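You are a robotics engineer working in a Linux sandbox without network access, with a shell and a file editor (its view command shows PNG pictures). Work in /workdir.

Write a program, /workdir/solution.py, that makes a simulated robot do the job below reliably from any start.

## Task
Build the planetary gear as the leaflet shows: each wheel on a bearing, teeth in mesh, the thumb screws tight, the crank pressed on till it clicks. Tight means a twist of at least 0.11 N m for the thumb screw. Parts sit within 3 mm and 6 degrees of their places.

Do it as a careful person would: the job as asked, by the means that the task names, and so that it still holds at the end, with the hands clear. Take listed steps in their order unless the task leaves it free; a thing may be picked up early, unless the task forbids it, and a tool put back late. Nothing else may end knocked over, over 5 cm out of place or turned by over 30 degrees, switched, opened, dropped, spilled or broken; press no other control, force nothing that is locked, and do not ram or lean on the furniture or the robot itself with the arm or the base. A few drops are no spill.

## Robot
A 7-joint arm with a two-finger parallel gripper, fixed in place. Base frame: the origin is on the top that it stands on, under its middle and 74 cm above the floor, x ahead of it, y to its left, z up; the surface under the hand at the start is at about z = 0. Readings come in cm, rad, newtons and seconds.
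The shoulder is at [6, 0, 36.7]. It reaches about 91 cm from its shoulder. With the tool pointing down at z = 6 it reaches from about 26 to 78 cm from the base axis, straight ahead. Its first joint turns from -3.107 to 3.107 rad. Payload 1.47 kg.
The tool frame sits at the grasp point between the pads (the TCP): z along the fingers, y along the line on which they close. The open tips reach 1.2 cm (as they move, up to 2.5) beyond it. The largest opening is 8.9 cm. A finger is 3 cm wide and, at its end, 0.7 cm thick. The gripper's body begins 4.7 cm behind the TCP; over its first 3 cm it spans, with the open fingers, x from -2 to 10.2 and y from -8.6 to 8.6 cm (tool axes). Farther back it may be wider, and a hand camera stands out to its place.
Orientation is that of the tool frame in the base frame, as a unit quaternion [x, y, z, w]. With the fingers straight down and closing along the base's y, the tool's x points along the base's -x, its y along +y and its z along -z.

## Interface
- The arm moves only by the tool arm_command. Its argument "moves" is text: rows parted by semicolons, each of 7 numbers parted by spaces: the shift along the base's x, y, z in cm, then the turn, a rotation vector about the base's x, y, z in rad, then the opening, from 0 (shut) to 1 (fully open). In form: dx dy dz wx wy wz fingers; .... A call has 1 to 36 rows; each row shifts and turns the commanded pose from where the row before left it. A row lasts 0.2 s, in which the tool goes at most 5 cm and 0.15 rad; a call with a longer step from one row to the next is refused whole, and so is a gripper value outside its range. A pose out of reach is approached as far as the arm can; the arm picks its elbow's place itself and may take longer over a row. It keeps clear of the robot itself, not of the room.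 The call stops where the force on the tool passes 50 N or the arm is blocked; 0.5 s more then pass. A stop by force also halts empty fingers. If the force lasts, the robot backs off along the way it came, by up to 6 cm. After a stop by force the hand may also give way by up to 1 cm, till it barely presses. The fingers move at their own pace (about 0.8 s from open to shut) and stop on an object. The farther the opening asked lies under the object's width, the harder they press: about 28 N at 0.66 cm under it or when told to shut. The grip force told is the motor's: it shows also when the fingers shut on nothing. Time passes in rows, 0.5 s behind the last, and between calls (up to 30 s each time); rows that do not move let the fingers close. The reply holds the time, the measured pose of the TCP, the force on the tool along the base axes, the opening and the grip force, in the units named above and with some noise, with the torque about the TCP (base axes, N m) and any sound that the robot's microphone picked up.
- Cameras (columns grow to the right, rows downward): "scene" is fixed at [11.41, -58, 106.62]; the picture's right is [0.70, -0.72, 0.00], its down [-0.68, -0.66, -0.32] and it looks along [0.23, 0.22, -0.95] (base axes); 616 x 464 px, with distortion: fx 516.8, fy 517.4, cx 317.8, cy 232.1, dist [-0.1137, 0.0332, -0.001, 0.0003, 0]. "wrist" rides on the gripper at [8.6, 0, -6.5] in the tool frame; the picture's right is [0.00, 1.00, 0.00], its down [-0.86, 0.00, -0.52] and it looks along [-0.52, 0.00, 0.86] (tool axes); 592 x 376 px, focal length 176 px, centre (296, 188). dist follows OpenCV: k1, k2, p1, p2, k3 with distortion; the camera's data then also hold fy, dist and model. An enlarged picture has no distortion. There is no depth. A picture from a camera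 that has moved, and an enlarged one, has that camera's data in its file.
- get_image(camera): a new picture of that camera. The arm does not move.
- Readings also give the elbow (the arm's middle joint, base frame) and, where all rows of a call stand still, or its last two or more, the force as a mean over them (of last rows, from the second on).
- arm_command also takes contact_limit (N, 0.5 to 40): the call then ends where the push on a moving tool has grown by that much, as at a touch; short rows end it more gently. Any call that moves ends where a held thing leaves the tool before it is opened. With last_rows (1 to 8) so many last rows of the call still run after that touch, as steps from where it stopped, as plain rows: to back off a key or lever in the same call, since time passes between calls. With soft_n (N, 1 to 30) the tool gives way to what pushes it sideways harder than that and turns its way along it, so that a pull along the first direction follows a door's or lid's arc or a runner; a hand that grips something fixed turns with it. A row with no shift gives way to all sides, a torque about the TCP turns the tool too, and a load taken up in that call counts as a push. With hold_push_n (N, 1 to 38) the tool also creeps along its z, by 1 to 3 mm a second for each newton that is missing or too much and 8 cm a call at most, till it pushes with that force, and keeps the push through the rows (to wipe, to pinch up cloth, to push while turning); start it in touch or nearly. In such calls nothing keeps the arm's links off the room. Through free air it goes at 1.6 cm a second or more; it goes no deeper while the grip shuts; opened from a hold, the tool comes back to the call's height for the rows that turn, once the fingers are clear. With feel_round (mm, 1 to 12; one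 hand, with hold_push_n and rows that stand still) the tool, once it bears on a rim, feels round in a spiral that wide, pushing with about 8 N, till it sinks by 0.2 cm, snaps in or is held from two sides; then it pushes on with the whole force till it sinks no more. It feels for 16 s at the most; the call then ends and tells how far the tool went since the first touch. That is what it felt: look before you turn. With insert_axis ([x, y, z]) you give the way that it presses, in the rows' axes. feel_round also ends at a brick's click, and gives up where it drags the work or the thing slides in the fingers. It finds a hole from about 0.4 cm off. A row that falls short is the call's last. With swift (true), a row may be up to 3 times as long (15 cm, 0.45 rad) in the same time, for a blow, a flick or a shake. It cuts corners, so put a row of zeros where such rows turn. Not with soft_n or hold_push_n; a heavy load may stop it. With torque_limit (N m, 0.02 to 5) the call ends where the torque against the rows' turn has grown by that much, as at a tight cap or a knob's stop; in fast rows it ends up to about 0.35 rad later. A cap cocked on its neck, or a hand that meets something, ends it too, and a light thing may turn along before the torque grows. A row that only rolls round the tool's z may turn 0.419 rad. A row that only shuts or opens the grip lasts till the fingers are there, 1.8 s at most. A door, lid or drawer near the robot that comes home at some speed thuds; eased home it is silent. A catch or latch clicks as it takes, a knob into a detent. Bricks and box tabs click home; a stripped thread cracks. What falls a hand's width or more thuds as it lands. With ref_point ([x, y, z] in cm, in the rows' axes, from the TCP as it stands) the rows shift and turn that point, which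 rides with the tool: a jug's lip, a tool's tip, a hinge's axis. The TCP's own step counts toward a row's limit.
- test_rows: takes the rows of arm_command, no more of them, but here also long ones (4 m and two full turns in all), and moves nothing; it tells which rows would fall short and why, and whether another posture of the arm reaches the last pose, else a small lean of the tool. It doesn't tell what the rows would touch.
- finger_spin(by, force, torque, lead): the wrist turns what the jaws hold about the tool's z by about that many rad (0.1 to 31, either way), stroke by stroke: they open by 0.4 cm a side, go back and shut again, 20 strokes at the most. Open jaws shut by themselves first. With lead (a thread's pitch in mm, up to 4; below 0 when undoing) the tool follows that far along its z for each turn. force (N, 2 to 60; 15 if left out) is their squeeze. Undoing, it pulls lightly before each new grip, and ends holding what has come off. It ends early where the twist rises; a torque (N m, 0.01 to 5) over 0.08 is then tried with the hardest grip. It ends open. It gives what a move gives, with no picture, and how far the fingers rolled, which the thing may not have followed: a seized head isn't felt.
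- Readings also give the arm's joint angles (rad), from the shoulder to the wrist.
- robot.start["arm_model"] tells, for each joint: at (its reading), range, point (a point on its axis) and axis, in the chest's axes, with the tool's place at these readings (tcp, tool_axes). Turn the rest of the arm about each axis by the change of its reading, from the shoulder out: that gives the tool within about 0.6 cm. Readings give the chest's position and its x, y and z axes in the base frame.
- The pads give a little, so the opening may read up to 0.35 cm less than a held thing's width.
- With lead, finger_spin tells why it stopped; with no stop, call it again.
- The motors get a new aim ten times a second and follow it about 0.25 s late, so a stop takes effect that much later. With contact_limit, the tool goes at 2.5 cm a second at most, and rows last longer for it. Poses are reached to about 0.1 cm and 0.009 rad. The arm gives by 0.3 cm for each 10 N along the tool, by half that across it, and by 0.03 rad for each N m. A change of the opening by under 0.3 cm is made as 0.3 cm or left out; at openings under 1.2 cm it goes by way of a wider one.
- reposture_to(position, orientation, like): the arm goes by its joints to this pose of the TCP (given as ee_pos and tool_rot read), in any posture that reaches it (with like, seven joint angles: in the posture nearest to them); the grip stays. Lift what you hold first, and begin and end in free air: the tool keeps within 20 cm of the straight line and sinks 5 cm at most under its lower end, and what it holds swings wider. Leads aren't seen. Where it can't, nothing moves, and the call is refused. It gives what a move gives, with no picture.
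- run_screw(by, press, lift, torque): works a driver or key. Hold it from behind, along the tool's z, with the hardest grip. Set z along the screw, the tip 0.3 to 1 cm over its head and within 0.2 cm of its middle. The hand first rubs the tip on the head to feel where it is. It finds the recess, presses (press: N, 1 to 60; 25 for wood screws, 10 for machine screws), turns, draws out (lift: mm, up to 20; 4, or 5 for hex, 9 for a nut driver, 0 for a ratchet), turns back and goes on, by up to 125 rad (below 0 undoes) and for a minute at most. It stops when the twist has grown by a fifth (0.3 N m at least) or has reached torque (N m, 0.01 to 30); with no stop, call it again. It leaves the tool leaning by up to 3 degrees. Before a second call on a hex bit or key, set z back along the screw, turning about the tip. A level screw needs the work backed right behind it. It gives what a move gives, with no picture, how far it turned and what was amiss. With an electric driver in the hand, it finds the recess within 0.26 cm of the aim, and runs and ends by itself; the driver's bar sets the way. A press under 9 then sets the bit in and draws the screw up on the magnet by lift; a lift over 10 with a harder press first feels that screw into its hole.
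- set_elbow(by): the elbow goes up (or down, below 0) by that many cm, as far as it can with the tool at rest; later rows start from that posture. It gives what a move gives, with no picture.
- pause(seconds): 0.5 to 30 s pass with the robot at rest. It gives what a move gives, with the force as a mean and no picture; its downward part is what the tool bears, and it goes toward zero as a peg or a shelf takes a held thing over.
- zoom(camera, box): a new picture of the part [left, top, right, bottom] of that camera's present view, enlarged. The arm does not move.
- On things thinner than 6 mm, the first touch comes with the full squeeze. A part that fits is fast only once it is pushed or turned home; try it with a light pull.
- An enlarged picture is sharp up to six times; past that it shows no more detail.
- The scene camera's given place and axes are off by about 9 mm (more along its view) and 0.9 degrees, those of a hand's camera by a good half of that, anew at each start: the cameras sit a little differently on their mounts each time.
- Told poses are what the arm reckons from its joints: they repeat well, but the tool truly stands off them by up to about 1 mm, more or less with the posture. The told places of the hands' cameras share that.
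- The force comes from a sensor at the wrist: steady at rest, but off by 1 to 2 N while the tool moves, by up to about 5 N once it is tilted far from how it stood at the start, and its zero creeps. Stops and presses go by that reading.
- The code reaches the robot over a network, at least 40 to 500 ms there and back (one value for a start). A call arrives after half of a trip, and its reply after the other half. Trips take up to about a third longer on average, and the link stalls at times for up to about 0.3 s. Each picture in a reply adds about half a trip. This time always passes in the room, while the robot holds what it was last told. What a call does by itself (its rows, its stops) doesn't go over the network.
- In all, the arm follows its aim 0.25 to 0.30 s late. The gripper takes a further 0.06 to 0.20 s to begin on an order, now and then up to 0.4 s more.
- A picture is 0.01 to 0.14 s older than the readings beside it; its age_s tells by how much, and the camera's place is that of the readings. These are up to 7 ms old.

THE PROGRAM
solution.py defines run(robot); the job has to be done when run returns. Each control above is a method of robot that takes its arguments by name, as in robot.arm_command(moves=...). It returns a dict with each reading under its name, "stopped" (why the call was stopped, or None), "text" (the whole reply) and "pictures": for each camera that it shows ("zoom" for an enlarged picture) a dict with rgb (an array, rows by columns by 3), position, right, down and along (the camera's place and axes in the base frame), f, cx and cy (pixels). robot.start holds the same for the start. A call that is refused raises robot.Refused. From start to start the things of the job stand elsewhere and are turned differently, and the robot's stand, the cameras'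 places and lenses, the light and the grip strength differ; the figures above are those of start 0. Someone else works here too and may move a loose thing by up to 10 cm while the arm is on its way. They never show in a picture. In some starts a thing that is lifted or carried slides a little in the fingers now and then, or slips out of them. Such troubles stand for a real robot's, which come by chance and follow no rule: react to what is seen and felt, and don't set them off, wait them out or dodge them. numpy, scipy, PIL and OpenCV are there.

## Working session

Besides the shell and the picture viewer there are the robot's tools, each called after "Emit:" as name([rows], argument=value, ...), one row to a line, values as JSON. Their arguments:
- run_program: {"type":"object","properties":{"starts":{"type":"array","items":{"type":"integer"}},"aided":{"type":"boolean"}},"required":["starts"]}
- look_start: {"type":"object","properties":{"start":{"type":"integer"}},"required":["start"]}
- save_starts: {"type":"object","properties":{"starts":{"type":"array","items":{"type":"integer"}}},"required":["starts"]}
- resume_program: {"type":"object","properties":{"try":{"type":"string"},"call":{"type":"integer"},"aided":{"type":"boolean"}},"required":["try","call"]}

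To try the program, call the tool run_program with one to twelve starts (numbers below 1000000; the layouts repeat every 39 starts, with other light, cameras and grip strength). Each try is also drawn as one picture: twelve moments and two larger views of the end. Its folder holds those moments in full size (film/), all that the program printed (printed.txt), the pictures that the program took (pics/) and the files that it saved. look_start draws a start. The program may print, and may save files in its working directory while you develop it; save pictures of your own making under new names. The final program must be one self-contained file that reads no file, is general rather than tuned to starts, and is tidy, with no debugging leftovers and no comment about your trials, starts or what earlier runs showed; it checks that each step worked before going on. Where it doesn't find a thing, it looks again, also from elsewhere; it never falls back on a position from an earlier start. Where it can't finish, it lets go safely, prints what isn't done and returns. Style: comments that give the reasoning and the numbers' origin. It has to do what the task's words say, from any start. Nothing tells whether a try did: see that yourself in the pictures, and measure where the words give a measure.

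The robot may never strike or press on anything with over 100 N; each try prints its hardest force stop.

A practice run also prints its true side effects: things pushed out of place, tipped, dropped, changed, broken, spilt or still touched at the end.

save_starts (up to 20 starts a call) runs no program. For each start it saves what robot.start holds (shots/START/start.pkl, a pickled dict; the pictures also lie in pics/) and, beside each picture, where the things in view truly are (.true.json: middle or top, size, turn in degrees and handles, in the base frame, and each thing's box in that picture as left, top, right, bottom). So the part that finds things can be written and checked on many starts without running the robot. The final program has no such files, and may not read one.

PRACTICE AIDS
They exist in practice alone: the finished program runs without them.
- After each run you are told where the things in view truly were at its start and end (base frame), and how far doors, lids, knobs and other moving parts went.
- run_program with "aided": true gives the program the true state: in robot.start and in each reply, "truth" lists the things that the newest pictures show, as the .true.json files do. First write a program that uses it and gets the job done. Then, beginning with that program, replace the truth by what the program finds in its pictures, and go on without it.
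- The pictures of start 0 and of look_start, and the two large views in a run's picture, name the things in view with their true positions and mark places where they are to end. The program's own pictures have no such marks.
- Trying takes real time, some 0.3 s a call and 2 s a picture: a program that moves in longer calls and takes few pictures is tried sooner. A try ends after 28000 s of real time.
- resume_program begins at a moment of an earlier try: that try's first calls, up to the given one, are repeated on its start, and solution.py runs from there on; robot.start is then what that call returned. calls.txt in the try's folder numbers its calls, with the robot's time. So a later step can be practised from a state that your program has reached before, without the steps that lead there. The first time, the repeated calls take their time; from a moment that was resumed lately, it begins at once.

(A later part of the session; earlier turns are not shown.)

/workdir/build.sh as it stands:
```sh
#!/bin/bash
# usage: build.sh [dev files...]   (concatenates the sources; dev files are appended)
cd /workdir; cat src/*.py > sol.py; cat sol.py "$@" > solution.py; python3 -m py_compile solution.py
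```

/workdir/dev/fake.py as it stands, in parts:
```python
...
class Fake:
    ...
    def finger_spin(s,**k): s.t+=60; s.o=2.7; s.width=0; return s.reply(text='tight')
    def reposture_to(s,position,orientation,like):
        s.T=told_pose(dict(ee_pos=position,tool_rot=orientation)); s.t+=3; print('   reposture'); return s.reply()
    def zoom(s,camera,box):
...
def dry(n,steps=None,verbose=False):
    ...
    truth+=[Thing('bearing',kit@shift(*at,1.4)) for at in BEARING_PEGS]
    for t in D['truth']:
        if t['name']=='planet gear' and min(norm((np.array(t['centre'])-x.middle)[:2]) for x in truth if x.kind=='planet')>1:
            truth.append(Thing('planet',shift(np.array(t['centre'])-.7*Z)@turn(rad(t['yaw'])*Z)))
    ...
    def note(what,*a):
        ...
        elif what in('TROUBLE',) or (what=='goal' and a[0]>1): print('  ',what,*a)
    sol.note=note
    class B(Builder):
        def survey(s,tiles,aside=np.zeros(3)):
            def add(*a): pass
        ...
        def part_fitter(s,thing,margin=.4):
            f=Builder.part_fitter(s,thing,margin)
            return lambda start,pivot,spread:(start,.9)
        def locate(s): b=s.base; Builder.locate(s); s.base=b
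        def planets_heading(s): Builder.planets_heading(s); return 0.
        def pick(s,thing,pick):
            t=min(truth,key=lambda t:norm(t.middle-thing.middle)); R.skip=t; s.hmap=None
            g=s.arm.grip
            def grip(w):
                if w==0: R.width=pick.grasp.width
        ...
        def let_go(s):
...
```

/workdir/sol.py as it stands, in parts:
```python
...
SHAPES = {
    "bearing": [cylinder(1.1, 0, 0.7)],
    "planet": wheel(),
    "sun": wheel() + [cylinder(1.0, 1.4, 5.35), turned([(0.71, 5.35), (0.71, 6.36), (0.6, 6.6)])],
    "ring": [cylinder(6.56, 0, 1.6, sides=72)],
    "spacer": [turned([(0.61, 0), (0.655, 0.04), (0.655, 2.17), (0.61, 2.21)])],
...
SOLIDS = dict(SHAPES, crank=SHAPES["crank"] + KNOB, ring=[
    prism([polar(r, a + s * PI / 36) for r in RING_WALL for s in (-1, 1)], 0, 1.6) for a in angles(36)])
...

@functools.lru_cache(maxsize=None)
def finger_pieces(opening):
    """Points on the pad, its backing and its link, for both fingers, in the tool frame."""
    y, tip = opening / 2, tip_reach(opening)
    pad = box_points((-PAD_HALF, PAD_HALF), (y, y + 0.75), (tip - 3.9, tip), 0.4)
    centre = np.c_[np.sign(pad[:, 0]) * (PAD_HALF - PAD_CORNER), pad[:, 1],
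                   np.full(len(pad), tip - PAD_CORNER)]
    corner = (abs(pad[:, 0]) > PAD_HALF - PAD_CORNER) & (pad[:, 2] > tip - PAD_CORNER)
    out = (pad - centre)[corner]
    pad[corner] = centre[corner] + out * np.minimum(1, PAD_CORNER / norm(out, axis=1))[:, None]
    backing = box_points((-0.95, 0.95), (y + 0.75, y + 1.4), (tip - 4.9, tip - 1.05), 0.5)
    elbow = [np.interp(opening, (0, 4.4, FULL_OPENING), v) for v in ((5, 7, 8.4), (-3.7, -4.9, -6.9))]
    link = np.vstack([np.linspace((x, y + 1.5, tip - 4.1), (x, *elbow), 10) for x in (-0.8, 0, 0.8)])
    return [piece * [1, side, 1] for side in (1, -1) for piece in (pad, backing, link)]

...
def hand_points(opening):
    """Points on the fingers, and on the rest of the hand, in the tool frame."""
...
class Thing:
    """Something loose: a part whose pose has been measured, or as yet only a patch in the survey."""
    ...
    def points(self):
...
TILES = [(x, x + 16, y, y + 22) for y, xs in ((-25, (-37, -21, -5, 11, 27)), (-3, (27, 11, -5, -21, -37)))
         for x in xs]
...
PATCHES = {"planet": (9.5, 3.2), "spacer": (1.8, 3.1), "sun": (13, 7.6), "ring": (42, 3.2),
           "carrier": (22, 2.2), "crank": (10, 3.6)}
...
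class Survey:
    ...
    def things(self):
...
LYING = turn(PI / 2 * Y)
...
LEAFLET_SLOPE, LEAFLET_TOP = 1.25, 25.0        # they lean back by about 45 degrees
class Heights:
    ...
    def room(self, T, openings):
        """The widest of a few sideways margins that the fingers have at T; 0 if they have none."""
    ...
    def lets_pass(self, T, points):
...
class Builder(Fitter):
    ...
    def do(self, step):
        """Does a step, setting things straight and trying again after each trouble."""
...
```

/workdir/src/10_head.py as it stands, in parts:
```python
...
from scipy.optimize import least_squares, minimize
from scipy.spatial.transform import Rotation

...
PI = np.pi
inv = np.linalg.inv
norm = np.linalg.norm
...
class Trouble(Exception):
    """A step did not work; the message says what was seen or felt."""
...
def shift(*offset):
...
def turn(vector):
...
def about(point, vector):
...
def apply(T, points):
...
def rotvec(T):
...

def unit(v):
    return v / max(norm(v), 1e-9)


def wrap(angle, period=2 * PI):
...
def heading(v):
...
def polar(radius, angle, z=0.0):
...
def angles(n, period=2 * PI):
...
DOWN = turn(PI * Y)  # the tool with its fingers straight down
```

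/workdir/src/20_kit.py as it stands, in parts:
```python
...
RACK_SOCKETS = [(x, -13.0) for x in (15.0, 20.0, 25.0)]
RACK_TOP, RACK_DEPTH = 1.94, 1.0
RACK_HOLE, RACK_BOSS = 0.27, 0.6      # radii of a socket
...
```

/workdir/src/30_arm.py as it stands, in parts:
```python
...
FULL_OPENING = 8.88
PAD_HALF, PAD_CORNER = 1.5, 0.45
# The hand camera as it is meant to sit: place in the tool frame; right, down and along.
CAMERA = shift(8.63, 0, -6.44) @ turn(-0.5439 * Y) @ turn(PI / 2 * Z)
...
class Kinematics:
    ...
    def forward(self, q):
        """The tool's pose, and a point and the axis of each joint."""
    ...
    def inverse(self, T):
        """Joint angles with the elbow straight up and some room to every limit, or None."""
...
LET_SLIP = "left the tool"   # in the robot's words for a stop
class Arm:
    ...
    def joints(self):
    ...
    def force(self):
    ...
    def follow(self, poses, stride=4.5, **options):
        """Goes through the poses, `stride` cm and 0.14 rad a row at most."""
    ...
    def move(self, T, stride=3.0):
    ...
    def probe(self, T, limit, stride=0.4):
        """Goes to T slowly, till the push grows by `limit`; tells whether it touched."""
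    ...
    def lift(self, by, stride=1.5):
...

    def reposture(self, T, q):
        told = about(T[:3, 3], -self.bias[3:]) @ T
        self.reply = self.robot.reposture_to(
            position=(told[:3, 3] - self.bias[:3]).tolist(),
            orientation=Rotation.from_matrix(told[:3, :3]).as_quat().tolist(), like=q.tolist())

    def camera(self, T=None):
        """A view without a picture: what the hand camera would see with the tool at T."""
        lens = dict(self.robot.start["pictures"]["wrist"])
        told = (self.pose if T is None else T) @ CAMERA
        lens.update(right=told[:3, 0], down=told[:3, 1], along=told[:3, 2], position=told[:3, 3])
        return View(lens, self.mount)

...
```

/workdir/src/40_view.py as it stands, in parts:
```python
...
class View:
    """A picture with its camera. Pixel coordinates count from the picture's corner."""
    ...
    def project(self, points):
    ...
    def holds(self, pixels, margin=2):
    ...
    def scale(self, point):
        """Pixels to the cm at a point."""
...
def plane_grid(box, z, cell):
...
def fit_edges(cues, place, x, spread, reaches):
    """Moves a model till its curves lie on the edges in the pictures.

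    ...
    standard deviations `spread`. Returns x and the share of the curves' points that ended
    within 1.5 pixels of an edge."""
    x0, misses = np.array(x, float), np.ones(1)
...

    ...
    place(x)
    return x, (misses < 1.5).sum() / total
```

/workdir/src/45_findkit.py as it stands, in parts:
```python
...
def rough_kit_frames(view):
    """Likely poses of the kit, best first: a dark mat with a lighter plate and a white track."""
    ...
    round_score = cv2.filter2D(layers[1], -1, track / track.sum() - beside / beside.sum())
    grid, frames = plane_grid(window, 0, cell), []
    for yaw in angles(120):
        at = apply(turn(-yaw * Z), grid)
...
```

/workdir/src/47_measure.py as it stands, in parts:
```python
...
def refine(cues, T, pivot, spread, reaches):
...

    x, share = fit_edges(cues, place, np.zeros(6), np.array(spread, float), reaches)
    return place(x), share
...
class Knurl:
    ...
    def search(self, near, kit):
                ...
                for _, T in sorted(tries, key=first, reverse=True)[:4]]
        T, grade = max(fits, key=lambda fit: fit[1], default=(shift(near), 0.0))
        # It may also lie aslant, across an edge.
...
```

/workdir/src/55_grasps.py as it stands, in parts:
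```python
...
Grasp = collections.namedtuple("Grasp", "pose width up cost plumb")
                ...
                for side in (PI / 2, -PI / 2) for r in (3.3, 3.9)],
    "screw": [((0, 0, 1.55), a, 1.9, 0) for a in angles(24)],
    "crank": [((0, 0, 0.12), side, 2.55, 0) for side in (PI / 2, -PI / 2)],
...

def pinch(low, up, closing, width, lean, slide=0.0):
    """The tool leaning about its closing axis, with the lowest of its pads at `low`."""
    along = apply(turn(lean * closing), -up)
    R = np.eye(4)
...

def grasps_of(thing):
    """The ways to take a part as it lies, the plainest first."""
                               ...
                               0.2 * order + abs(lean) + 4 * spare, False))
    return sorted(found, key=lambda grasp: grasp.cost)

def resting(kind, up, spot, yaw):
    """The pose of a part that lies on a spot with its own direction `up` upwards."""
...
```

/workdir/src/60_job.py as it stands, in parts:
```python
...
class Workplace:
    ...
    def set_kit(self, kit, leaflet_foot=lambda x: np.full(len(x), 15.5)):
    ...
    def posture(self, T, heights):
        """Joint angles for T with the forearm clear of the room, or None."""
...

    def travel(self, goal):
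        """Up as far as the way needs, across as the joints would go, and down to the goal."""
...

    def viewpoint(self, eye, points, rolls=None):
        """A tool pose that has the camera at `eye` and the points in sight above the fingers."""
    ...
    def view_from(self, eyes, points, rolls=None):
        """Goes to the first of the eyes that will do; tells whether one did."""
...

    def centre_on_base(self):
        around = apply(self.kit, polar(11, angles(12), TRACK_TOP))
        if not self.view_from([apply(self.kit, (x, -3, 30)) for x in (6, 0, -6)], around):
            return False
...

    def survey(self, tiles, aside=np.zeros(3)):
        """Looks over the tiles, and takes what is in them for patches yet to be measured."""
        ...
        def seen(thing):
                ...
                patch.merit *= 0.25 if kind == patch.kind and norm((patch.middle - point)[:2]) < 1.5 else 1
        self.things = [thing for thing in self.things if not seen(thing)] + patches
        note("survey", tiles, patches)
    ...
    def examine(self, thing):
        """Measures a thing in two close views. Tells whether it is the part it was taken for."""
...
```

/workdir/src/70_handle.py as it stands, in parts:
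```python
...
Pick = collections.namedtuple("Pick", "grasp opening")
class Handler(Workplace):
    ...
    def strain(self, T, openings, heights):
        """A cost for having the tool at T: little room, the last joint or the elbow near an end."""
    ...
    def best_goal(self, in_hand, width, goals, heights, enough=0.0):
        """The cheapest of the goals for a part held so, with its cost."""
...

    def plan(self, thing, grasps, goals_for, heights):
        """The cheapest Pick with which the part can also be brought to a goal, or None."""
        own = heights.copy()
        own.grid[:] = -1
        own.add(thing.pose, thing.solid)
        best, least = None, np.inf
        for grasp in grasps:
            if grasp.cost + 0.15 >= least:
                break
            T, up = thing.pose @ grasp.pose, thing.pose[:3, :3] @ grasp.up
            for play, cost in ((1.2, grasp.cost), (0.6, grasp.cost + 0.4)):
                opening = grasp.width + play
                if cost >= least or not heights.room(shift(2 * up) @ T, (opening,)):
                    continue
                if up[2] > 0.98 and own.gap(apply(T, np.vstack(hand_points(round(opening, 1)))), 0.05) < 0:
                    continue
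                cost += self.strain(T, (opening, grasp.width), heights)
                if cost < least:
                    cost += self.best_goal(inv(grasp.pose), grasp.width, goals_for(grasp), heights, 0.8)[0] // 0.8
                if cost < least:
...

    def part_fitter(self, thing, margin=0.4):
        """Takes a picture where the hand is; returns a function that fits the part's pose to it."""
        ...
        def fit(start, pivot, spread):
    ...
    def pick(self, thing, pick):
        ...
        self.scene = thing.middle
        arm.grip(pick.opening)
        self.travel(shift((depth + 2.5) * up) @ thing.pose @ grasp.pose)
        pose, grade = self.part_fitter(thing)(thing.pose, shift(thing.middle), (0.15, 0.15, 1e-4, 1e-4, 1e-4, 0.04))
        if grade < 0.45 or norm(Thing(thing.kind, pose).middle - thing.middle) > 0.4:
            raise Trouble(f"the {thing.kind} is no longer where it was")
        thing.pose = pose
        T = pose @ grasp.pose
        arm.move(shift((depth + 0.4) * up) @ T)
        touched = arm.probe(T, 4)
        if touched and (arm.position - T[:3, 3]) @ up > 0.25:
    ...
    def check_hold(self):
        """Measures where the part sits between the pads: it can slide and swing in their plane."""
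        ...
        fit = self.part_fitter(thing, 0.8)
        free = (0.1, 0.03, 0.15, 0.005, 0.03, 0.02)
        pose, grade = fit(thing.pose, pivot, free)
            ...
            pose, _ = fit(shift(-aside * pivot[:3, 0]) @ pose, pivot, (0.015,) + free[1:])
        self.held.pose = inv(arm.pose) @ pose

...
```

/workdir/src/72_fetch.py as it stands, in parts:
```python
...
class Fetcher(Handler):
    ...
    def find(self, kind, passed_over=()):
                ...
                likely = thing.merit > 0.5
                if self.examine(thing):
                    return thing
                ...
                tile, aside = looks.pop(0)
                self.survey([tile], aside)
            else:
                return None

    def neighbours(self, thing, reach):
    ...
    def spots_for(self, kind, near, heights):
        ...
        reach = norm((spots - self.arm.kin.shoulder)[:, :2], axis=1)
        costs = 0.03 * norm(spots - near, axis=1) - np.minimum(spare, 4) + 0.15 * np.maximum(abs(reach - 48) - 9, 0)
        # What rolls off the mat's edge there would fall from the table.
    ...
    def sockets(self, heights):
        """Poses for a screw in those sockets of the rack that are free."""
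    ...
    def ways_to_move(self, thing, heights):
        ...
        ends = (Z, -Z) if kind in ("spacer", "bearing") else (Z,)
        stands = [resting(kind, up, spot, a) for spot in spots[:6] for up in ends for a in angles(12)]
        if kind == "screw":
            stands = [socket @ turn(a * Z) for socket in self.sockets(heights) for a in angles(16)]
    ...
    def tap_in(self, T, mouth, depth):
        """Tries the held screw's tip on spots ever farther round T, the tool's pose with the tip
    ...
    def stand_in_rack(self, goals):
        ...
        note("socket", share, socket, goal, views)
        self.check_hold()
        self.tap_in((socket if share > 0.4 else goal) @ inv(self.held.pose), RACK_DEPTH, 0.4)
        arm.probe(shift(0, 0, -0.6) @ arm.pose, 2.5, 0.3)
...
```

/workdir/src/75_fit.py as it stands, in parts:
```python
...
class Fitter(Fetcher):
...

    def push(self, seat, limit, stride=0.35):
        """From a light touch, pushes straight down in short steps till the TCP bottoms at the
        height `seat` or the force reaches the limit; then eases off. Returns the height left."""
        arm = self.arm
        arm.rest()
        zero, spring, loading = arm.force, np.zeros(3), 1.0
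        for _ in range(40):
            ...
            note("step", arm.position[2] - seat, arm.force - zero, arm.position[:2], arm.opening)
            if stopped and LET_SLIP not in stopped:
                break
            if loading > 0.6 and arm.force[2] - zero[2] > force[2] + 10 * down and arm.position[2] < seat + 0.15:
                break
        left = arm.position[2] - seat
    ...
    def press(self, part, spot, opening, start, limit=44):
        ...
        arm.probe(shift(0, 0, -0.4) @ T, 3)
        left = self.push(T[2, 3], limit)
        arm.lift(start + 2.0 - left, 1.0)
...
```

View /workdir/v/a.png

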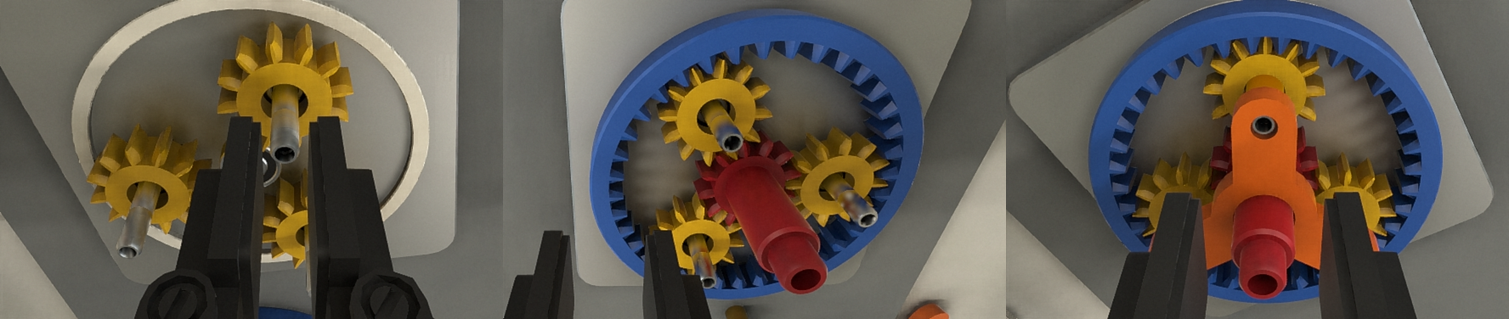

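```bash
cd /workdir; cat > dev/ed.py <<'E'
def sub(path, old, new, count=1):
    s=open('/workdir/'+path).read()
    assert s.count(old)>=1, (path, old[:70])
    open('/workdir/'+path,'w').write(s.replace(old,new) if count==0 else s.replace(old,new,count))
def between(path, a, b, new):
    s=open('/workdir/'+path).read(); i=s.index(a); j=s.index(b,i) if b else len(s)
    open('/workdir/'+path,'w').write(s[:i]+new+s[j:])
E
python3 - <<'E'
import sys; sys.path.insert(0,'dev')
from ed import *
sub('src/30_arm.py','PAD_HALF, PAD_CORNER = 1.5, 0.45','PAD_HALF, PAD_CORNER = 1.5, 0.1')
sub('src/20_kit.py','RACK_TOP, RACK_DEPTH = 1.94, 1.0','RACK_TOP, RACK_DEPTH = 1.94, 0.85')
between('src/30_arm.py','    def reposture','    def camera','''    def reposture(self, T, q):
        """Goes to T by the joints, in the posture nearest to q; tells whether there was a way."""
        told = about(T[:3, 3], -self.bias[3:]) @ T
        try:
            self.reply = self.robot.reposture_to(
                position=(told[:3, 3] - self.bias[:3]).tolist(),
                orientation=Rotation.from_matrix(told[:3, :3]).as_quat().tolist(), like=q.tolist())
        except self.robot.Refused:
            return False
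        return True

''')
between('src/60_job.py','    def travel','    def viewpoint','''    def way_to(self, goal, q):
        """Poses from here to the goal as the joints would go to q, and how many of them only roll.

        Rows that roll far get shared out among the wrist's joints, which twists the arm."""
        arm = self.arm
        start, q0 = arm.pose, arm.joints
        roll = q[6] - q0[6] if abs(q[6] - q0[6]) > 2.2 else 0
        rolled = [start @ turn(a * Z) for a in np.linspace(0, roll, 1 + int(abs(roll) / 0.3))]
        start, q0 = rolled[-1], q0 + roll * np.eye(7)[6]
        shares = np.linspace(0, 1, 2 + int(max(norm(goal[:3, 3] - start[:3, 3]) / 4, abs(q - q0).max() / 0.13)))
        way = [arm.kin.forward(q0 + s * (q - q0))[0] for s in shares]
        off = start[:3, 3] - way[0][:3, 3], goal[:3, 3] - way[-1][:3, 3]
        for s, T in zip(shares, way):   # the joint model is 0.6 cm off: bend the way to its ends
            T[:3, 3] += (1 - s) * off[0] + s * off[1]
            T[2, 3] = (1 - s) * start[2, 3] + s * goal[2, 3]
        return rolled + way[1:-1] + [goal], len(rolled) - 1

    def travel(self, goal):
        """Up as far as the way needs, across, and down to the goal."""
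        arm, heights, bulk = self.arm, self.heights(), self.bulk()
        q = arm.kin.inverse(goal)
        if q is None:
            raise Trouble("a pose is out of reach")
        way, rolls = self.way_to(goal, q)
        # Any loose thing may have been moved into the way, so the hand crosses above them all.
        loose = max([thing.points[:, 2].max() for thing in self.things], default=PATCHES["sun"][1]) + 0.7
        for floor in np.arange(min(arm.position[2], goal[2, 3]), 45, 1.0):
            raised = [shift(0, 0, max(0, floor - T[2, 3])) @ T for T in way]
            if all(apply(T, bulk)[:, 2].min() > loose and heights.lets_pass(T, bulk) for T in raised):
                break
        else:
            raise Trouble("no free way for the hand")
        if rolls:
            if floor > arm.position[2]:
                arm.move(raised[0], 4.5)
            if arm.reposture(raised[rolls], np.r_[arm.joints[:6], q[6]]):
                raised = raised[rolls:]
        stopped = arm.follow(raised if raised[0][2, 3] > arm.position[2] + 0.2 else raised[1:])
        if stopped:
            raise Trouble(f"the way was cut short: {stopped}")
        above = arm.kin.inverse(raised[-1])
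        if (norm(arm.position - raised[-1][:3, 3]) > 0.5 or norm(rotvec(goal @ inv(arm.pose))) > 0.04
                or abs(arm.joints - (q if above is None else above)).max() > 0.7):
            self.right_posture(raised[-1], q, heights)
        if norm(arm.position - goal[:3, 3]) > 0.25 and arm.probe(goal, 8):
            arm.move(raised[-1])
            raise Trouble("the hand met something on its way down")

    def right_posture(self, T, q, heights):
        """Sets a drifted elbow or wrist right, above T: told poses repeat only in like postures, and a
        low elbow could strike something. Where the arm finds no way at once, it goes in stages."""
        arm = self.arm
        for rise, stages in ((5, 1), (12, 1), (12, 5), (20, 5)):
            high = shift(0, 0, rise) @ T
            arm.move(shift(0, 0, high[2, 3] - arm.position[2]) @ arm.pose, 4.5)
            aim = arm.kin.inverse(high)
            postures = np.linspace(arm.joints, q if aim is None else aim, stages + 1)[1:]
            poses = [arm.kin.forward(between)[0] for between in postures[:-1]] + [high]
            if (all(heights.lets_pass(shift(0, 0, -3) @ P, self.bulk()) for P in poses)
                    and all(map(arm.reposture, poses, postures))):
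                break
        arm.move(shift(0, 0, arm.position[2] - T[2, 3]) @ T)
        arm.move(T)

''')
between('src/60_job.py','    def viewpoint','    def centre_on_base','''    def view_from(self, eyes, points):
        """Brings the camera to one of the eyes, the first if it is no harder to reach, with the
        points in sight above the fingers. Tells whether one would do."""
        arm, heights, options = self.arm, self.heights(), []
        for order, eye in enumerate(eyes):
            bearing = heading(eye - arm.kin.shoulder)
            now = -wrap(heading(arm.pose[:3, 1]) + PI / 2 - bearing)   # about the last joint's angle
            options += [(order + abs(roll - now) + max(0, abs(roll) - 2) + 6 * abs(lean), eye, bearing, roll, lean)
                        for roll in np.r_[now, np.arange(-2.75, 2.8, 0.25)] for lean in (0, 0.25, -0.25, 0.5)]
        for _, eye, bearing, roll, lean in sorted(options, key=first):
            T = turn(bearing * Z) @ turn(-lean * Y) @ turn((PI - roll) * Z) @ DOWN
            T[:3, 3] = eye - T[:3, :3] @ CAMERA[:3, 3]
            view = arm.camera(T)
            pixels = view.project(points)
            if (view.holds(pixels, 6).all() and pixels[:, 1].max() < view.centre[1] + 25
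                    and heights.lets_pass(T, self.bulk()) and self.posture(T, heights) is not None):
                self.travel(T)
                return True
        return False

    def find_kit(self):
        """Wide pictures tell roughly where the kit is, and a look from above confirms it. Failing
        that, the hand goes high up for new pictures, straight on and to either side."""
        arm, pictures = self.arm, self.robot.start["pictures"].values()
        bearing = heading(arm.position - arm.kin.shoulder)
        for aside in (0, 0.7, -0.7, 1.4, -1.4, 0):
            frames = [found for picture in pictures for found in rough_kit_frames(View(picture))]
            for _, frame in sorted(frames, key=first, reverse=True)[:2]:
                self.set_kit(frame)
                if self.centre_on_base():
                    return
            arm.lift(max(0.5, 36 - arm.position[2]), 4.5)
            self.travel(shift(arm.kin.shoulder + polar(42, bearing + aside, 8)) @ turn((bearing + aside + PI) * Z) @ DOWN)
            pictures = [self.robot.get_image(camera=name)["pictures"][name] for name in ("scene", "wrist")]
        raise Trouble("the base plate was not found")

''')
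sub('src/60_job.py','''        if not self.view_from([apply(self.kit, (x, -3, 30)) for x in (6, 0, -6)], around):''',
'''        # From this height the fingers clear the leaflets, even if the kit is not where it seems.
        if not self.view_from([apply(self.kit, (x, -3, LEAFLET_TOP + 11)) for x in (6, 0, -6)], around):''')
sub('src/45_findkit.py','''    grid, frames = plane_grid(window, 0, cell), []
''','''    round_score[abs(norm(plane_grid(world, 0, cell), axis=-1) - 48) > 22] = -1   # out of the arm's reach
    grid, frames = plane_grid(window, 0, cell), []
''')
sub('src/60_job.py','''        self.things = [thing for thing in self.things if not seen(thing)] + patches''',
'''        # A screw in the rack shows only its plain top to the survey.
        self.things = [thing for thing in self.things if self.in_rack(thing) or not seen(thing)] + patches''')
sub('src/60_job.py','''    def survey(self, tiles''','''    def in_rack(self, thing):
        at = apply(inv(self.kit), thing.pose[:3, 3])[:2]
        return (thing.kind == "screw" and thing.measured and thing.pose[2, 2] > 0.9
                and norm(at - RACK_SOCKETS, axis=1).min() < 1.0)

    def survey(self, tiles''')
# fits
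sub('src/47_measure.py','''    x, share = fit_edges(cues, place, np.zeros(6), np.array(spread, float), reaches)''',
'''    coarse = max(1, cues[0][0].scale(T[:3, 3]) / 35)   # the models are no truer than 0.4 mm
    x, share = fit_edges(cues, place, np.zeros(6), np.array(spread, float), coarse * np.array(reaches))''')
sub('src/40_view.py','return x, (misses < 1.5).sum() / total','return x, (misses < 0.75 * reaches[-1]).sum() / total')
sub('src/40_view.py','''    within 1.5 pixels of an edge."""''','''    on an edge; `reaches` are the distances in pixels within which each round looks for one."""''')
between('src/70_handle.py','        pose, grade = self.part_fitter(thing)(','        thing.pose = pose','''        pose, grade = self.part_fitter(thing)(thing.pose, shift(thing.middle), (0.15, 0.15, 1e-4, 1e-4, 1e-4, 0.04))
        if thing.kind == "screw" and grade < 0.55 and abs(unit(thing.middle - arm.camera().eye) @ pose[:3, 2]) > 0.75:
            pose = thing.pose   # end on it shows little of its knurl; the fingers will tell
        elif grade < 0.45 or norm(Thing(thing.kind, pose).middle - thing.middle) > 0.4:
            thing.measured = False
            raise Trouble(f"the {thing.kind} is no longer where it was")
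''')
sub('src/70_handle.py','''            arm.grip(pick.opening)
            raise Trouble(f"the fingers closed to {arm.opening:.1f} cm on the {thing.kind}")''','''            thing.measured, closed = False, arm.opening
            arm.grip(pick.opening)
            raise Trouble(f"the fingers closed to {closed:.1f} cm on the {thing.kind}")''')
between('src/70_handle.py','        free = (0.1, 0.03','        self.held.pose = inv(arm.pose) @ pose','''        free = (0.1, 0.06, 0.15, 0.005, 0.03, 0.02)
        poses = [thing.pose]
        if thing.kind == "sun":   # its round shaft can roll between the pads, and its teeth with it
            poses = [thing.pose @ turn(a * Z) for a in wrap(angles(5, PI / 6), PI / 6)]
        pose, grade = max((fit(start, pivot, free) for start in poses), key=second)
        for drop, swung, start in itertools.product((0.2, 0.45, 0.7, 1.0), (0, 0.15, -0.15), poses):
            if grade > 0.62:
                break
            start = pivot @ shift(0, 0, -drop) @ turn(swung * Y) @ inv(pivot) @ start
            other, better = fit(start, pivot, free)
            pose, grade = (other, better) if better > grade + 0.05 else (pose, grade)
        if grade < 0.4:
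            raise Trouble(f"the {thing.kind} has shifted in the fingers past measuring")
        # One picture tells the depth only to a millimetre, and that of a screw's knurl to three.
        aside = (inv(pivot) @ pose @ inv(thing.pose) @ pivot)[0, 3]
        if abs(aside) < (0.35 if thing.kind == "screw" else 0.12):
            pose, _ = fit(shift(-aside * pivot[:3, 0]) @ pose, pivot, (0.015,) + free[1:])
''')
sub('src/10_head.py','''def unit(v):''','''def second(items):
    return items[1]


def unit(v):''')
sub('src/47_measure.py','key=lambda fit: fit[1]','key=second')
# grasps
sub('src/55_grasps.py','"screw": [((0, 0, 1.55)','"screw": [((0, 0, 1.7)')
sub('src/55_grasps.py','''

def pinch(''','''# Where that will not do, it is moved first, taken by its ends: points between them, and the width.
BY_ITS_ENDS = {
    "bearing": ([(0, 0, 0.35)], 0.7),
    "planet": ([(0, 0, 0.7)], 1.4),
    "spacer": ([(0, 0, 1.1)], 2.21),
    "screw": ([(0, 0, 1.26)], 2.52),
    "crank": ([(x, 0, 0.635) for x in (2.4, 1.2, 0)], 1.27),
}


def pinch(''')
sub('src/55_grasps.py','''    return sorted(found, key=lambda grasp: grasp.cost)''','''        axis = unit(Z - thing.pose[2, :3] * thing.pose[2, 2])
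        ends, length = BY_ITS_ENDS.get(kind, ([], 0))
        for point, side, lean, slide in itertools.product(ends, (1, -1), (0, 0.3, -0.3, 0.55, -0.55), (0, 0.8, -0.8)):
            if axis[2] > 0.98 and not (lean and slide):
                found.append(Grasp(pinch(np.array(point) - 0.45 * up, up, side * Z, length, lean, slide), length, up,
                                   2.5 + abs(lean) + abs(slide), False))
    return sorted(found, key=lambda grasp: grasp.cost)''')
sub('src/55_grasps.py','''        axis = unit(Z - thing.pose[2, :3] * thing.pose[2, 2])
''','')
sub('src/55_grasps.py','if axis[2] > 0.98 and not','if abs(thing.pose[2, 2]) < 0.2 and not')
# fetching
sub('src/72_fetch.py','                if self.examine(thing):','                if self.in_rack(thing) or self.examine(thing):')
sub('src/72_fetch.py','''                self.survey([tile], aside)
''','''                self.survey([tile], aside)
                if kind == "screw" and len(looks) == 2 * len(TILES):   # the fingers try the rack
                    self.things += [Thing(kind, socket) for socket in self.sockets(self.heights())]
''')
sub('src/72_fetch.py','0.15 * np.maximum(abs(reach - 48) - 9, 0)','0.3 * np.maximum(abs(reach - 47) - 11, 0)')
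sub('src/72_fetch.py','''        stands = [resting(kind, up, spot, a) for spot in spots[:6] for up in ends for a in angles(12)]
''','''        plumb = [grasp for grasp in grasps_of(Thing(kind, np.eye(4))) if grasp.plumb][:24:2]
        handy = (spot for spot in spots if any(
            self.strain(resting(kind, Z, spot, 0) @ g.pose, (g.width + 1.2,), heights) < 1 for g in plumb))
        stands = [resting(kind, up, spot, a) for spot in itertools.islice(handy, 6) for up in ends for a in angles(12)]
''')
between('src/72_fetch.py','        self.check_hold()\n        self.tap_in',None,'''        if share < 0.7:   # the head of another screw would hide it
            self.things.append(Thing("screw", goal))
            raise Trouble("the socket of the rack is not to be seen")
        self.check_hold()
        self.tap_in(socket @ inv(self.held.pose), RACK_DEPTH, 0.4)
        arm.probe(shift(0, 0, -0.6) @ arm.pose, 2.5, 0.3)
        note("racked", apply(inv(self.kit), (arm.pose @ self.held.pose)[:3, 3]))
        self.let_go()
        self.things.append(Thing("screw", shift(socket[:3, 3])))
        arm.lift(3.5)


''')
# pressing to the click
sub('src/75_fit.py','def push(self, seat, limit, stride=0.35):','def push(self, seat, limit, stride=0.35, to_click=False):')
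sub('src/75_fit.py','''        height `seat` or the force reaches the limit; then eases off.''','''        height `seat`, or it clicks, or the force reaches the limit; then eases off.
       ''')
sub('src/75_fit.py','zero, spring, loading = arm.force, np.zeros(3), 1.0','zero, spring, loading, clicks = arm.force, np.zeros(3), 1.0, arm.clicks')
sub('src/75_fit.py','''            if stopped and LET_SLIP not in stopped:
                break
            if loading > 0.6 and arm.force[2] - zero[2] > force[2] + 10 * down and arm.position[2] < seat + 0.15:
                break''','''            bottomed = loading > 0.6 and arm.force[2] - zero[2] > force[2] + 10 * down and arm.position[2] < seat + 0.15
            if (arm.clicks > clicks if to_click else bottomed) or (stopped and LET_SLIP not in stopped):
                break''')
sub('src/75_fit.py','left = self.push(T[2, 3], limit)','left = self.push(T[2, 3], limit, to_click=part.kind == "crank")')
sub('dev/fake.py',"s.t+=3; print('   reposture'); return","s.t+=3; return")
sub('dev/fake.py',"t=min(truth,key=lambda t:norm(t.middle-thing.middle)); R.skip=t; s.hmap=None","t=min(truth,key=lambda t:norm(t.middle-thing.middle)); R.skip=t; s.hmap=None; assert norm(t.middle-thing.middle)<.5")
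sub('dev/fake.py',"    sol.note=note\n","    sol.note=note; sol.refine=lambda cues,T,*a:(T,.9)\n")
sub('dev/fake.py',"            return lambda start,pivot,spread:(start,.9)","            return lambda start,pivot,spread:(start,.9)\n        def heights(s,without=None): return Builder.heights(s,without)")
E
./build.sh; (python3 dev/fake.py 2,3,4,6,8 > /tmp/f1.txt 2>&1 &  python3 dev/fake.py 0,10,12,16,17 > /tmp/f2.txt 2>&1; wait); cat /tmp/f1.txt /tmp/f2.txt | grep -v "direct" | sed 's/np.float64//; s/  */ /g' | awk '/ plan /{printf "%s%s%s ",substr($2,1,2),substr($3,1,1),($4=="None"?"X":substr($4,1,6)); next} /goal/{next} {print}' | sed 's/((*//g; s/),* / /g' | cut -c1-420
```

```text
sps1.05, scsX scl1.08 scs1.47 scsX scl2.8, scs1.47 scsX scl1.08 scs1.47 crs1.55 2 t 1203 calls 554 pics 143 31 be,50,1 be,51,1 be,58,1 be,52,1 pl,57,1 pl,64,1 pl,53,1 su,59,1 ri,35,4 sp,33,0 sp,34,1 sp,65,4 ca,31,0 sc,146,5 sc,139,7 sc,153,6 cr,91,2)
sps0.6, scsX scl0.56 scs1.47 scs1.67 scsX scl0.56 scs1.47 crs1.55 3 t 1165 calls 540 pics 137 30 be,50,1 be,50,1 be,53,1 be,54,1 pl,56,1 pl,71,1 pl,50,0 su,54,1 ri,39,4 sp,63,2 sp,40,1 sp,32,1 ca,31,0 sc,145,7 sc,114,2 sc,140,5 cr,95,2)
spsX spl1.22 sps2.07 scs1.47 scs1.47 scs1.28  COLLISION screw15 -0.13 [ 22.94 -13. 3.523] 1.9 ['fetch', 'move_part', 'stand_in_rack', 'probe', 'follow', 'rows']
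crs1.47 4 t 1151 calls 538 pics 143 31 be,55,1 be,57,1 be,50,1 be,50,1 pl,55,1 pl,53,1 pl,48,1 su,55,1 ri,36,4 sp,36,1 sp,43,1 sp,98,29 ca,32,0 sc,116,2 sc,118,2 sc,129,5 cr,88,2)
sus0.6, sps3.11 scs1.28  COLLISION screw13 -0.13 [ 22.94 -13. 3.523] 1.9 ['fetch', 'move_part', 'stand_in_rack', 'probe', 'follow', 'rows']
scsX scl0.56 scs1.28  COLLISION screw14 -0.13 [ 22.94 -13. 3.523] 1.9 ['fetch', 'move_part', 'stand_in_rack', 'probe', 'follow', 'rows']
scs1.28  COLLISION screw15 -0.13 [ 22.94 -13. 3.523] 1.9 ['fetch', 'move_part', 'stand_in_rack', 'probe', 'follow', 'rows']
crs1.47 6 t 1250 calls 566 pics 145 35 be,62,1 be,55,1 be,52,1 be,58,1 pl,52,0 pl,56,1 pl,61,1 su,86,2 ri,41,3 sp,40,1 sp,37,0 sp,68,6 ca,35,0 sc,130,5 sc,160,6 sc,129,6 cr,92,2)
bes0.6, scs2.71 scs2.12  COLLISION screw14 -0.13 [ 22.73 -13. 3.523] 1.9 ['fetch', 'move_part', 'stand_in_rack', 'probe', 'follow', 'rows']
scsX scl0.56 scs1.28  COLLISION screw15 -0.13 [ 22.94 -13. 3.523] 1.9 ['fetch', 'move_part', 'stand_in_rack', 'probe', 'follow', 'rows']
crsX crl2.5, crs1.55 8 t 1263 calls 572 pics 141 38 be,97,2 be,61,1 be,60,2 be,58,1 pl,62,1 pl,58,1 pl,53,1 su,55,1 ri,43,2 sp,37,0 sp,43,1 sp,30,1 ca,33,0 sc,121,4 sc,130,3 sc,154,6 cr,128,4)
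bes0.6, sps1.05, sps1.05, scs1.28  COLLISION screw13 -0.13 [ 22.94 -13. 3.523] 1.9 ['fetch', 'move_part', 'stand_in_rack', 'probe', 'follow', 'rows']
scs1.47 scs1.67 crsX crl0.56 crsX crl0.56 crsX crl0.56 crsX crl0.56 crsX crl0.56 crsX crl0.56 crsX crl0.56 crsX crl0.56 crsX crl0.56 crsX crl0.56 crank: the crank could not be stood up
 TROUBLE the crank could not be stood up
 FAILED crank16 stop
0 t 1337 calls 650 pics 171 30 be,52,1 be,56,1 be,93,2 be,59,1 pl,65,1 pl,52,1 pl,50,1 su,54,1 ri,34,4 sp,36,1 sp,64,3 sp,68,4 ca,31,0 sc,130,3 sc,114,3 sc,116,2)
pls0.6, spsX spl0.82 sps1.81 cas1.05, scs1.61 scsX sclX scsX sclX scsX sclX scsX sclX scsX scl0.56 scs1.67 scsX sclX scsX sclX screw: the fingers cannot get at the screw
 TROUBLE the fingers cannot get at the screw
 FAILED screw15 stop
10 t 1147 calls 532 pics 151 30 be,59,1 be,51,1 be,53,1 be,54,1 pl,52,1 pl,95,2 pl,56,1 su,55,1 ri,39,4 sp,33,0 sp,67,2 sp,121,32 ca,69,1 sc,129,9 sc,174,15)
sus0.6, sps1.65, scs2.12  COLLISION screw13 -0.13 [ 22.73 -13. 3.523] 1.9 ['fetch', 'move_part', 'stand_in_rack', 'probe', 'follow', 'rows']
scs0.6, scs1.28  COLLISION screw14 -0.13 [ 22.94 -13. 3.523] 1.9 ['fetch', 'move_part', 'stand_in_rack', 'probe', 'follow', 'rows']
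scs0.6, scs2.12  COLLISION screw15 -0.13 [ 22.73 -13. 3.523] 1.9 ['fetch', 'move_part', 'stand_in_rack', 'probe', 'follow', 'rows']
scs0.6, crsX crl0.56 crs1.55 12 t 1218 calls 586 pics 154 29 be,49,1 be,50,1 be,50,1 be,52,1 pl,58,1 pl,53,0 pl,48,1 su,76,2 ri,34,3 sp,33,1 sp,34,1 sp,58,4 ca,34,0 sc,148,6 sc,145,5 sc,151,5 cr,114,5)
bes0.6, pls1.05, scs2.71 scsX scl0.82 scs1.47 scs1.47 crs1.55 16 t 1201 calls 558 pics 141 34 be,52,1 be,55,1 be,93,2 be,59,1 pl,54,1 pl,55,1 pl,93,2 su,51,1 ri,42,3 sp,40,0 sp,40,1 sp,36,1 ca,30,0 sc,123,4 sc,140,9 sc,114,2 cr,89,2)
pls0.6, pls3.2, sps0.6, sps2.27 scs1.47 scs2.31 scs1.47 crs1.55 17 t 1202 calls 557 pics 147 31 be,50,1 be,53,1 be,53,1 be,50,1 pl,84,2 pl,56,1 pl,92,3 su,54,1 ri,35,4 sp,31,0 sp,65,2 sp,68,11 ca,31,0 sc,118,2 sc,121,4 sc,112,2 cr,96,2)
```

```bash
cd /workdir; python3 - <<'E'
import sys; sys.path.insert(0,'dev')
from ed import *
between('src/55_grasps.py','        ends, length = BY','    return sorted(found','''        # At the end of the arm's reach, the hand has to lean round the part's axis too.
        for side, roll in itertools.product((1, -1), (0.25, -0.25)):
            aslant = apply(turn(roll * Z), up)
            found.append(Grasp(pinch(points[0] - 0.3 * aslant, aslant, side * np.cross(Z, aslant), width, 0),
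                               width, aslant, 3.2, False))
        ends, length = BY_ITS_ENDS.get(kind, ([], 0))
        for point, side, lean, depth in itertools.product(ends, (1, -1), (0, 0.3, -0.3, 0.55, -0.55), (0.45, 0.1)):
            if abs(thing.pose[2, 2]) < 0.2:
                found.append(Grasp(pinch(point - depth * up, up, side * Z, length, lean), length, up,
                                   3.4 + abs(lean) - 2 * depth, False))
''')
between('src/70_handle.py','    def plan(','    def part_fitter','''    def plan(self, thing, grasps, goals_for, heights):
        """The cheapest Pick with which the part can also be brought to a goal, or None."""
        best, least = None, np.inf
        for grasp in grasps:
            if grasp.cost + 0.15 >= least:
                break
            T, up = thing.pose @ grasp.pose, thing.pose[:3, :3] @ grasp.up
            for play, cost in ((1.2, grasp.cost), (0.6, grasp.cost + 0.4)):
                opening = grasp.width + play
                if cost >= least or not heights.room(shift(2 * up) @ T, (opening,)):
                    continue
                cost += self.strain(T, (opening, grasp.width), heights)
                if cost < least:
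                    cost += self.best_goal(inv(grasp.pose), grasp.width, goals_for(grasp), heights, 0.8)[0] // 0.8
                if cost < least:
                    best, least = Pick(grasp, opening), cost
        return best

''')
sub('src/55_grasps.py','''    return sorted(found, key=lambda grasp: grasp.cost)''','''    return sorted(filter(lambda grasp: not fouls(kind, grasp), found), key=lambda grasp: grasp.cost)''')
sub('src/55_grasps.py','''def grasps_of(''','''@functools.lru_cache(maxsize=None)
def faces_of(kind):
    return [ConvexHull(piece).equations for piece in SOLIDS[kind]]


def fouls(kind, grasp):
    """Whether the hand, a little open, would be in the part itself at the grasp or just above it."""
    points = apply(grasp.pose, np.vstack(hand_points(round(grasp.width + 0.6, 1))))
    points = points[norm(points, axis=1) < 8]
    points = np.vstack([points, points + 0.7 * grasp.up])
    return any(((points @ faces[:, :3].T + faces[:, 3]).max(1, initial=-1) < 0).any() for faces in faces_of(kind))


def grasps_of(''')
sub('src/10_head.py','from scipy.spatial.transform','from scipy.spatial import ConvexHull\nfrom scipy.spatial.transform')
E
./build.sh; python3 - <<'E'
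import sys; sys.path.insert(0,'/workdir/dev')
from off import *
for k in SHAPES:
    for T in (np.eye(4),LYING,turn(PI/2*X)):
        t=time.time(); g=grasps_of(Thing(k,T)); print(k,len(g),sum(x.plumb for x in g),round(time.time()-t,1),end=' | ')
    print()
E
```

```text
bearing 264 72 0.4 | bearing 68 0 0.1 | bearing 68 0 0.1 | 
planet 264 72 1.0 | planet 112 0 0.5 | planet 112 0 0.4 | 
sun 264 72 1.2 | sun 74 0 0.3 | sun 74 0 0.3 | 
ring 432 72 1.7 | ring 0 0 0.0 | ring 0 0 0.0 | 
spacer 528 144 1.8 | spacer 244 0 0.3 | spacer 244 0 0.2 | 
carrier 120 30 0.1 | carrier 0 0 0.0 | carrier 0 0 0.0 | 
screw 264 72 0.3 | screw 156 0 0.2 | screw 156 0 0.3 | 
crank 22 6 0.1 | crank 142 0 0.8 | crank 136 0 0.3 | 
```

```bash
cd /workdir; wc -l src/*.py dev/*.py; cat build.sh; nproc; free -g
```

```text
   109 src/10_head.py
    98 src/20_kit.py
   238 src/30_arm.py
   172 src/40_view.py
    74 src/45_findkit.py
   134 src/46_survey.py
   277 src/47_measure.py
    75 src/50_map.py
   103 src/55_grasps.py
   256 src/60_job.py
   162 src/70_handle.py
   178 src/72_fetch.py
   117 src/75_fit.py
   126 src/80_build.py
    13 src/90_run.py
    30 dev/a1.py
    43 dev/cal0.py
    25 dev/e1.py
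    30 dev/e2.py
    20 dev/e3.py
    26 dev/e4.py
    26 dev/e5.py
    32 dev/e6.py
    14 dev/e7.py
    10 dev/e8.py
    23 dev/e9.py
     7 dev/ed.py
   101 dev/fake.py
    31 dev/geo1.py
    26 dev/geo2.py
    18 dev/geo3.py
    17 dev/geo4.py
    78 dev/hooks.py
    37 dev/kin.py
    23 dev/off.py
    38 dev/shapefit.py
    10 dev/t_fit.py
    13 dev/t_kit.py
    17 dev/t_meas.py
    15 dev/t_survey.py
    49 dev/tools.py
    39 dev/xlib.py
    20 dev/xp.py
  2950 total
#!/bin/bash
# usage: build.sh [dev files...]   (concatenates the sources; dev files are appended)
cd /workdir; cat src/*.py > sol.py; cat sol.py "$@" > solution.py; python3 -m py_compile solution.py
2
               total        used        free      shared  buff/cache   available
Mem:               3           0           3           0           0           3
Swap:              0           0           0
```

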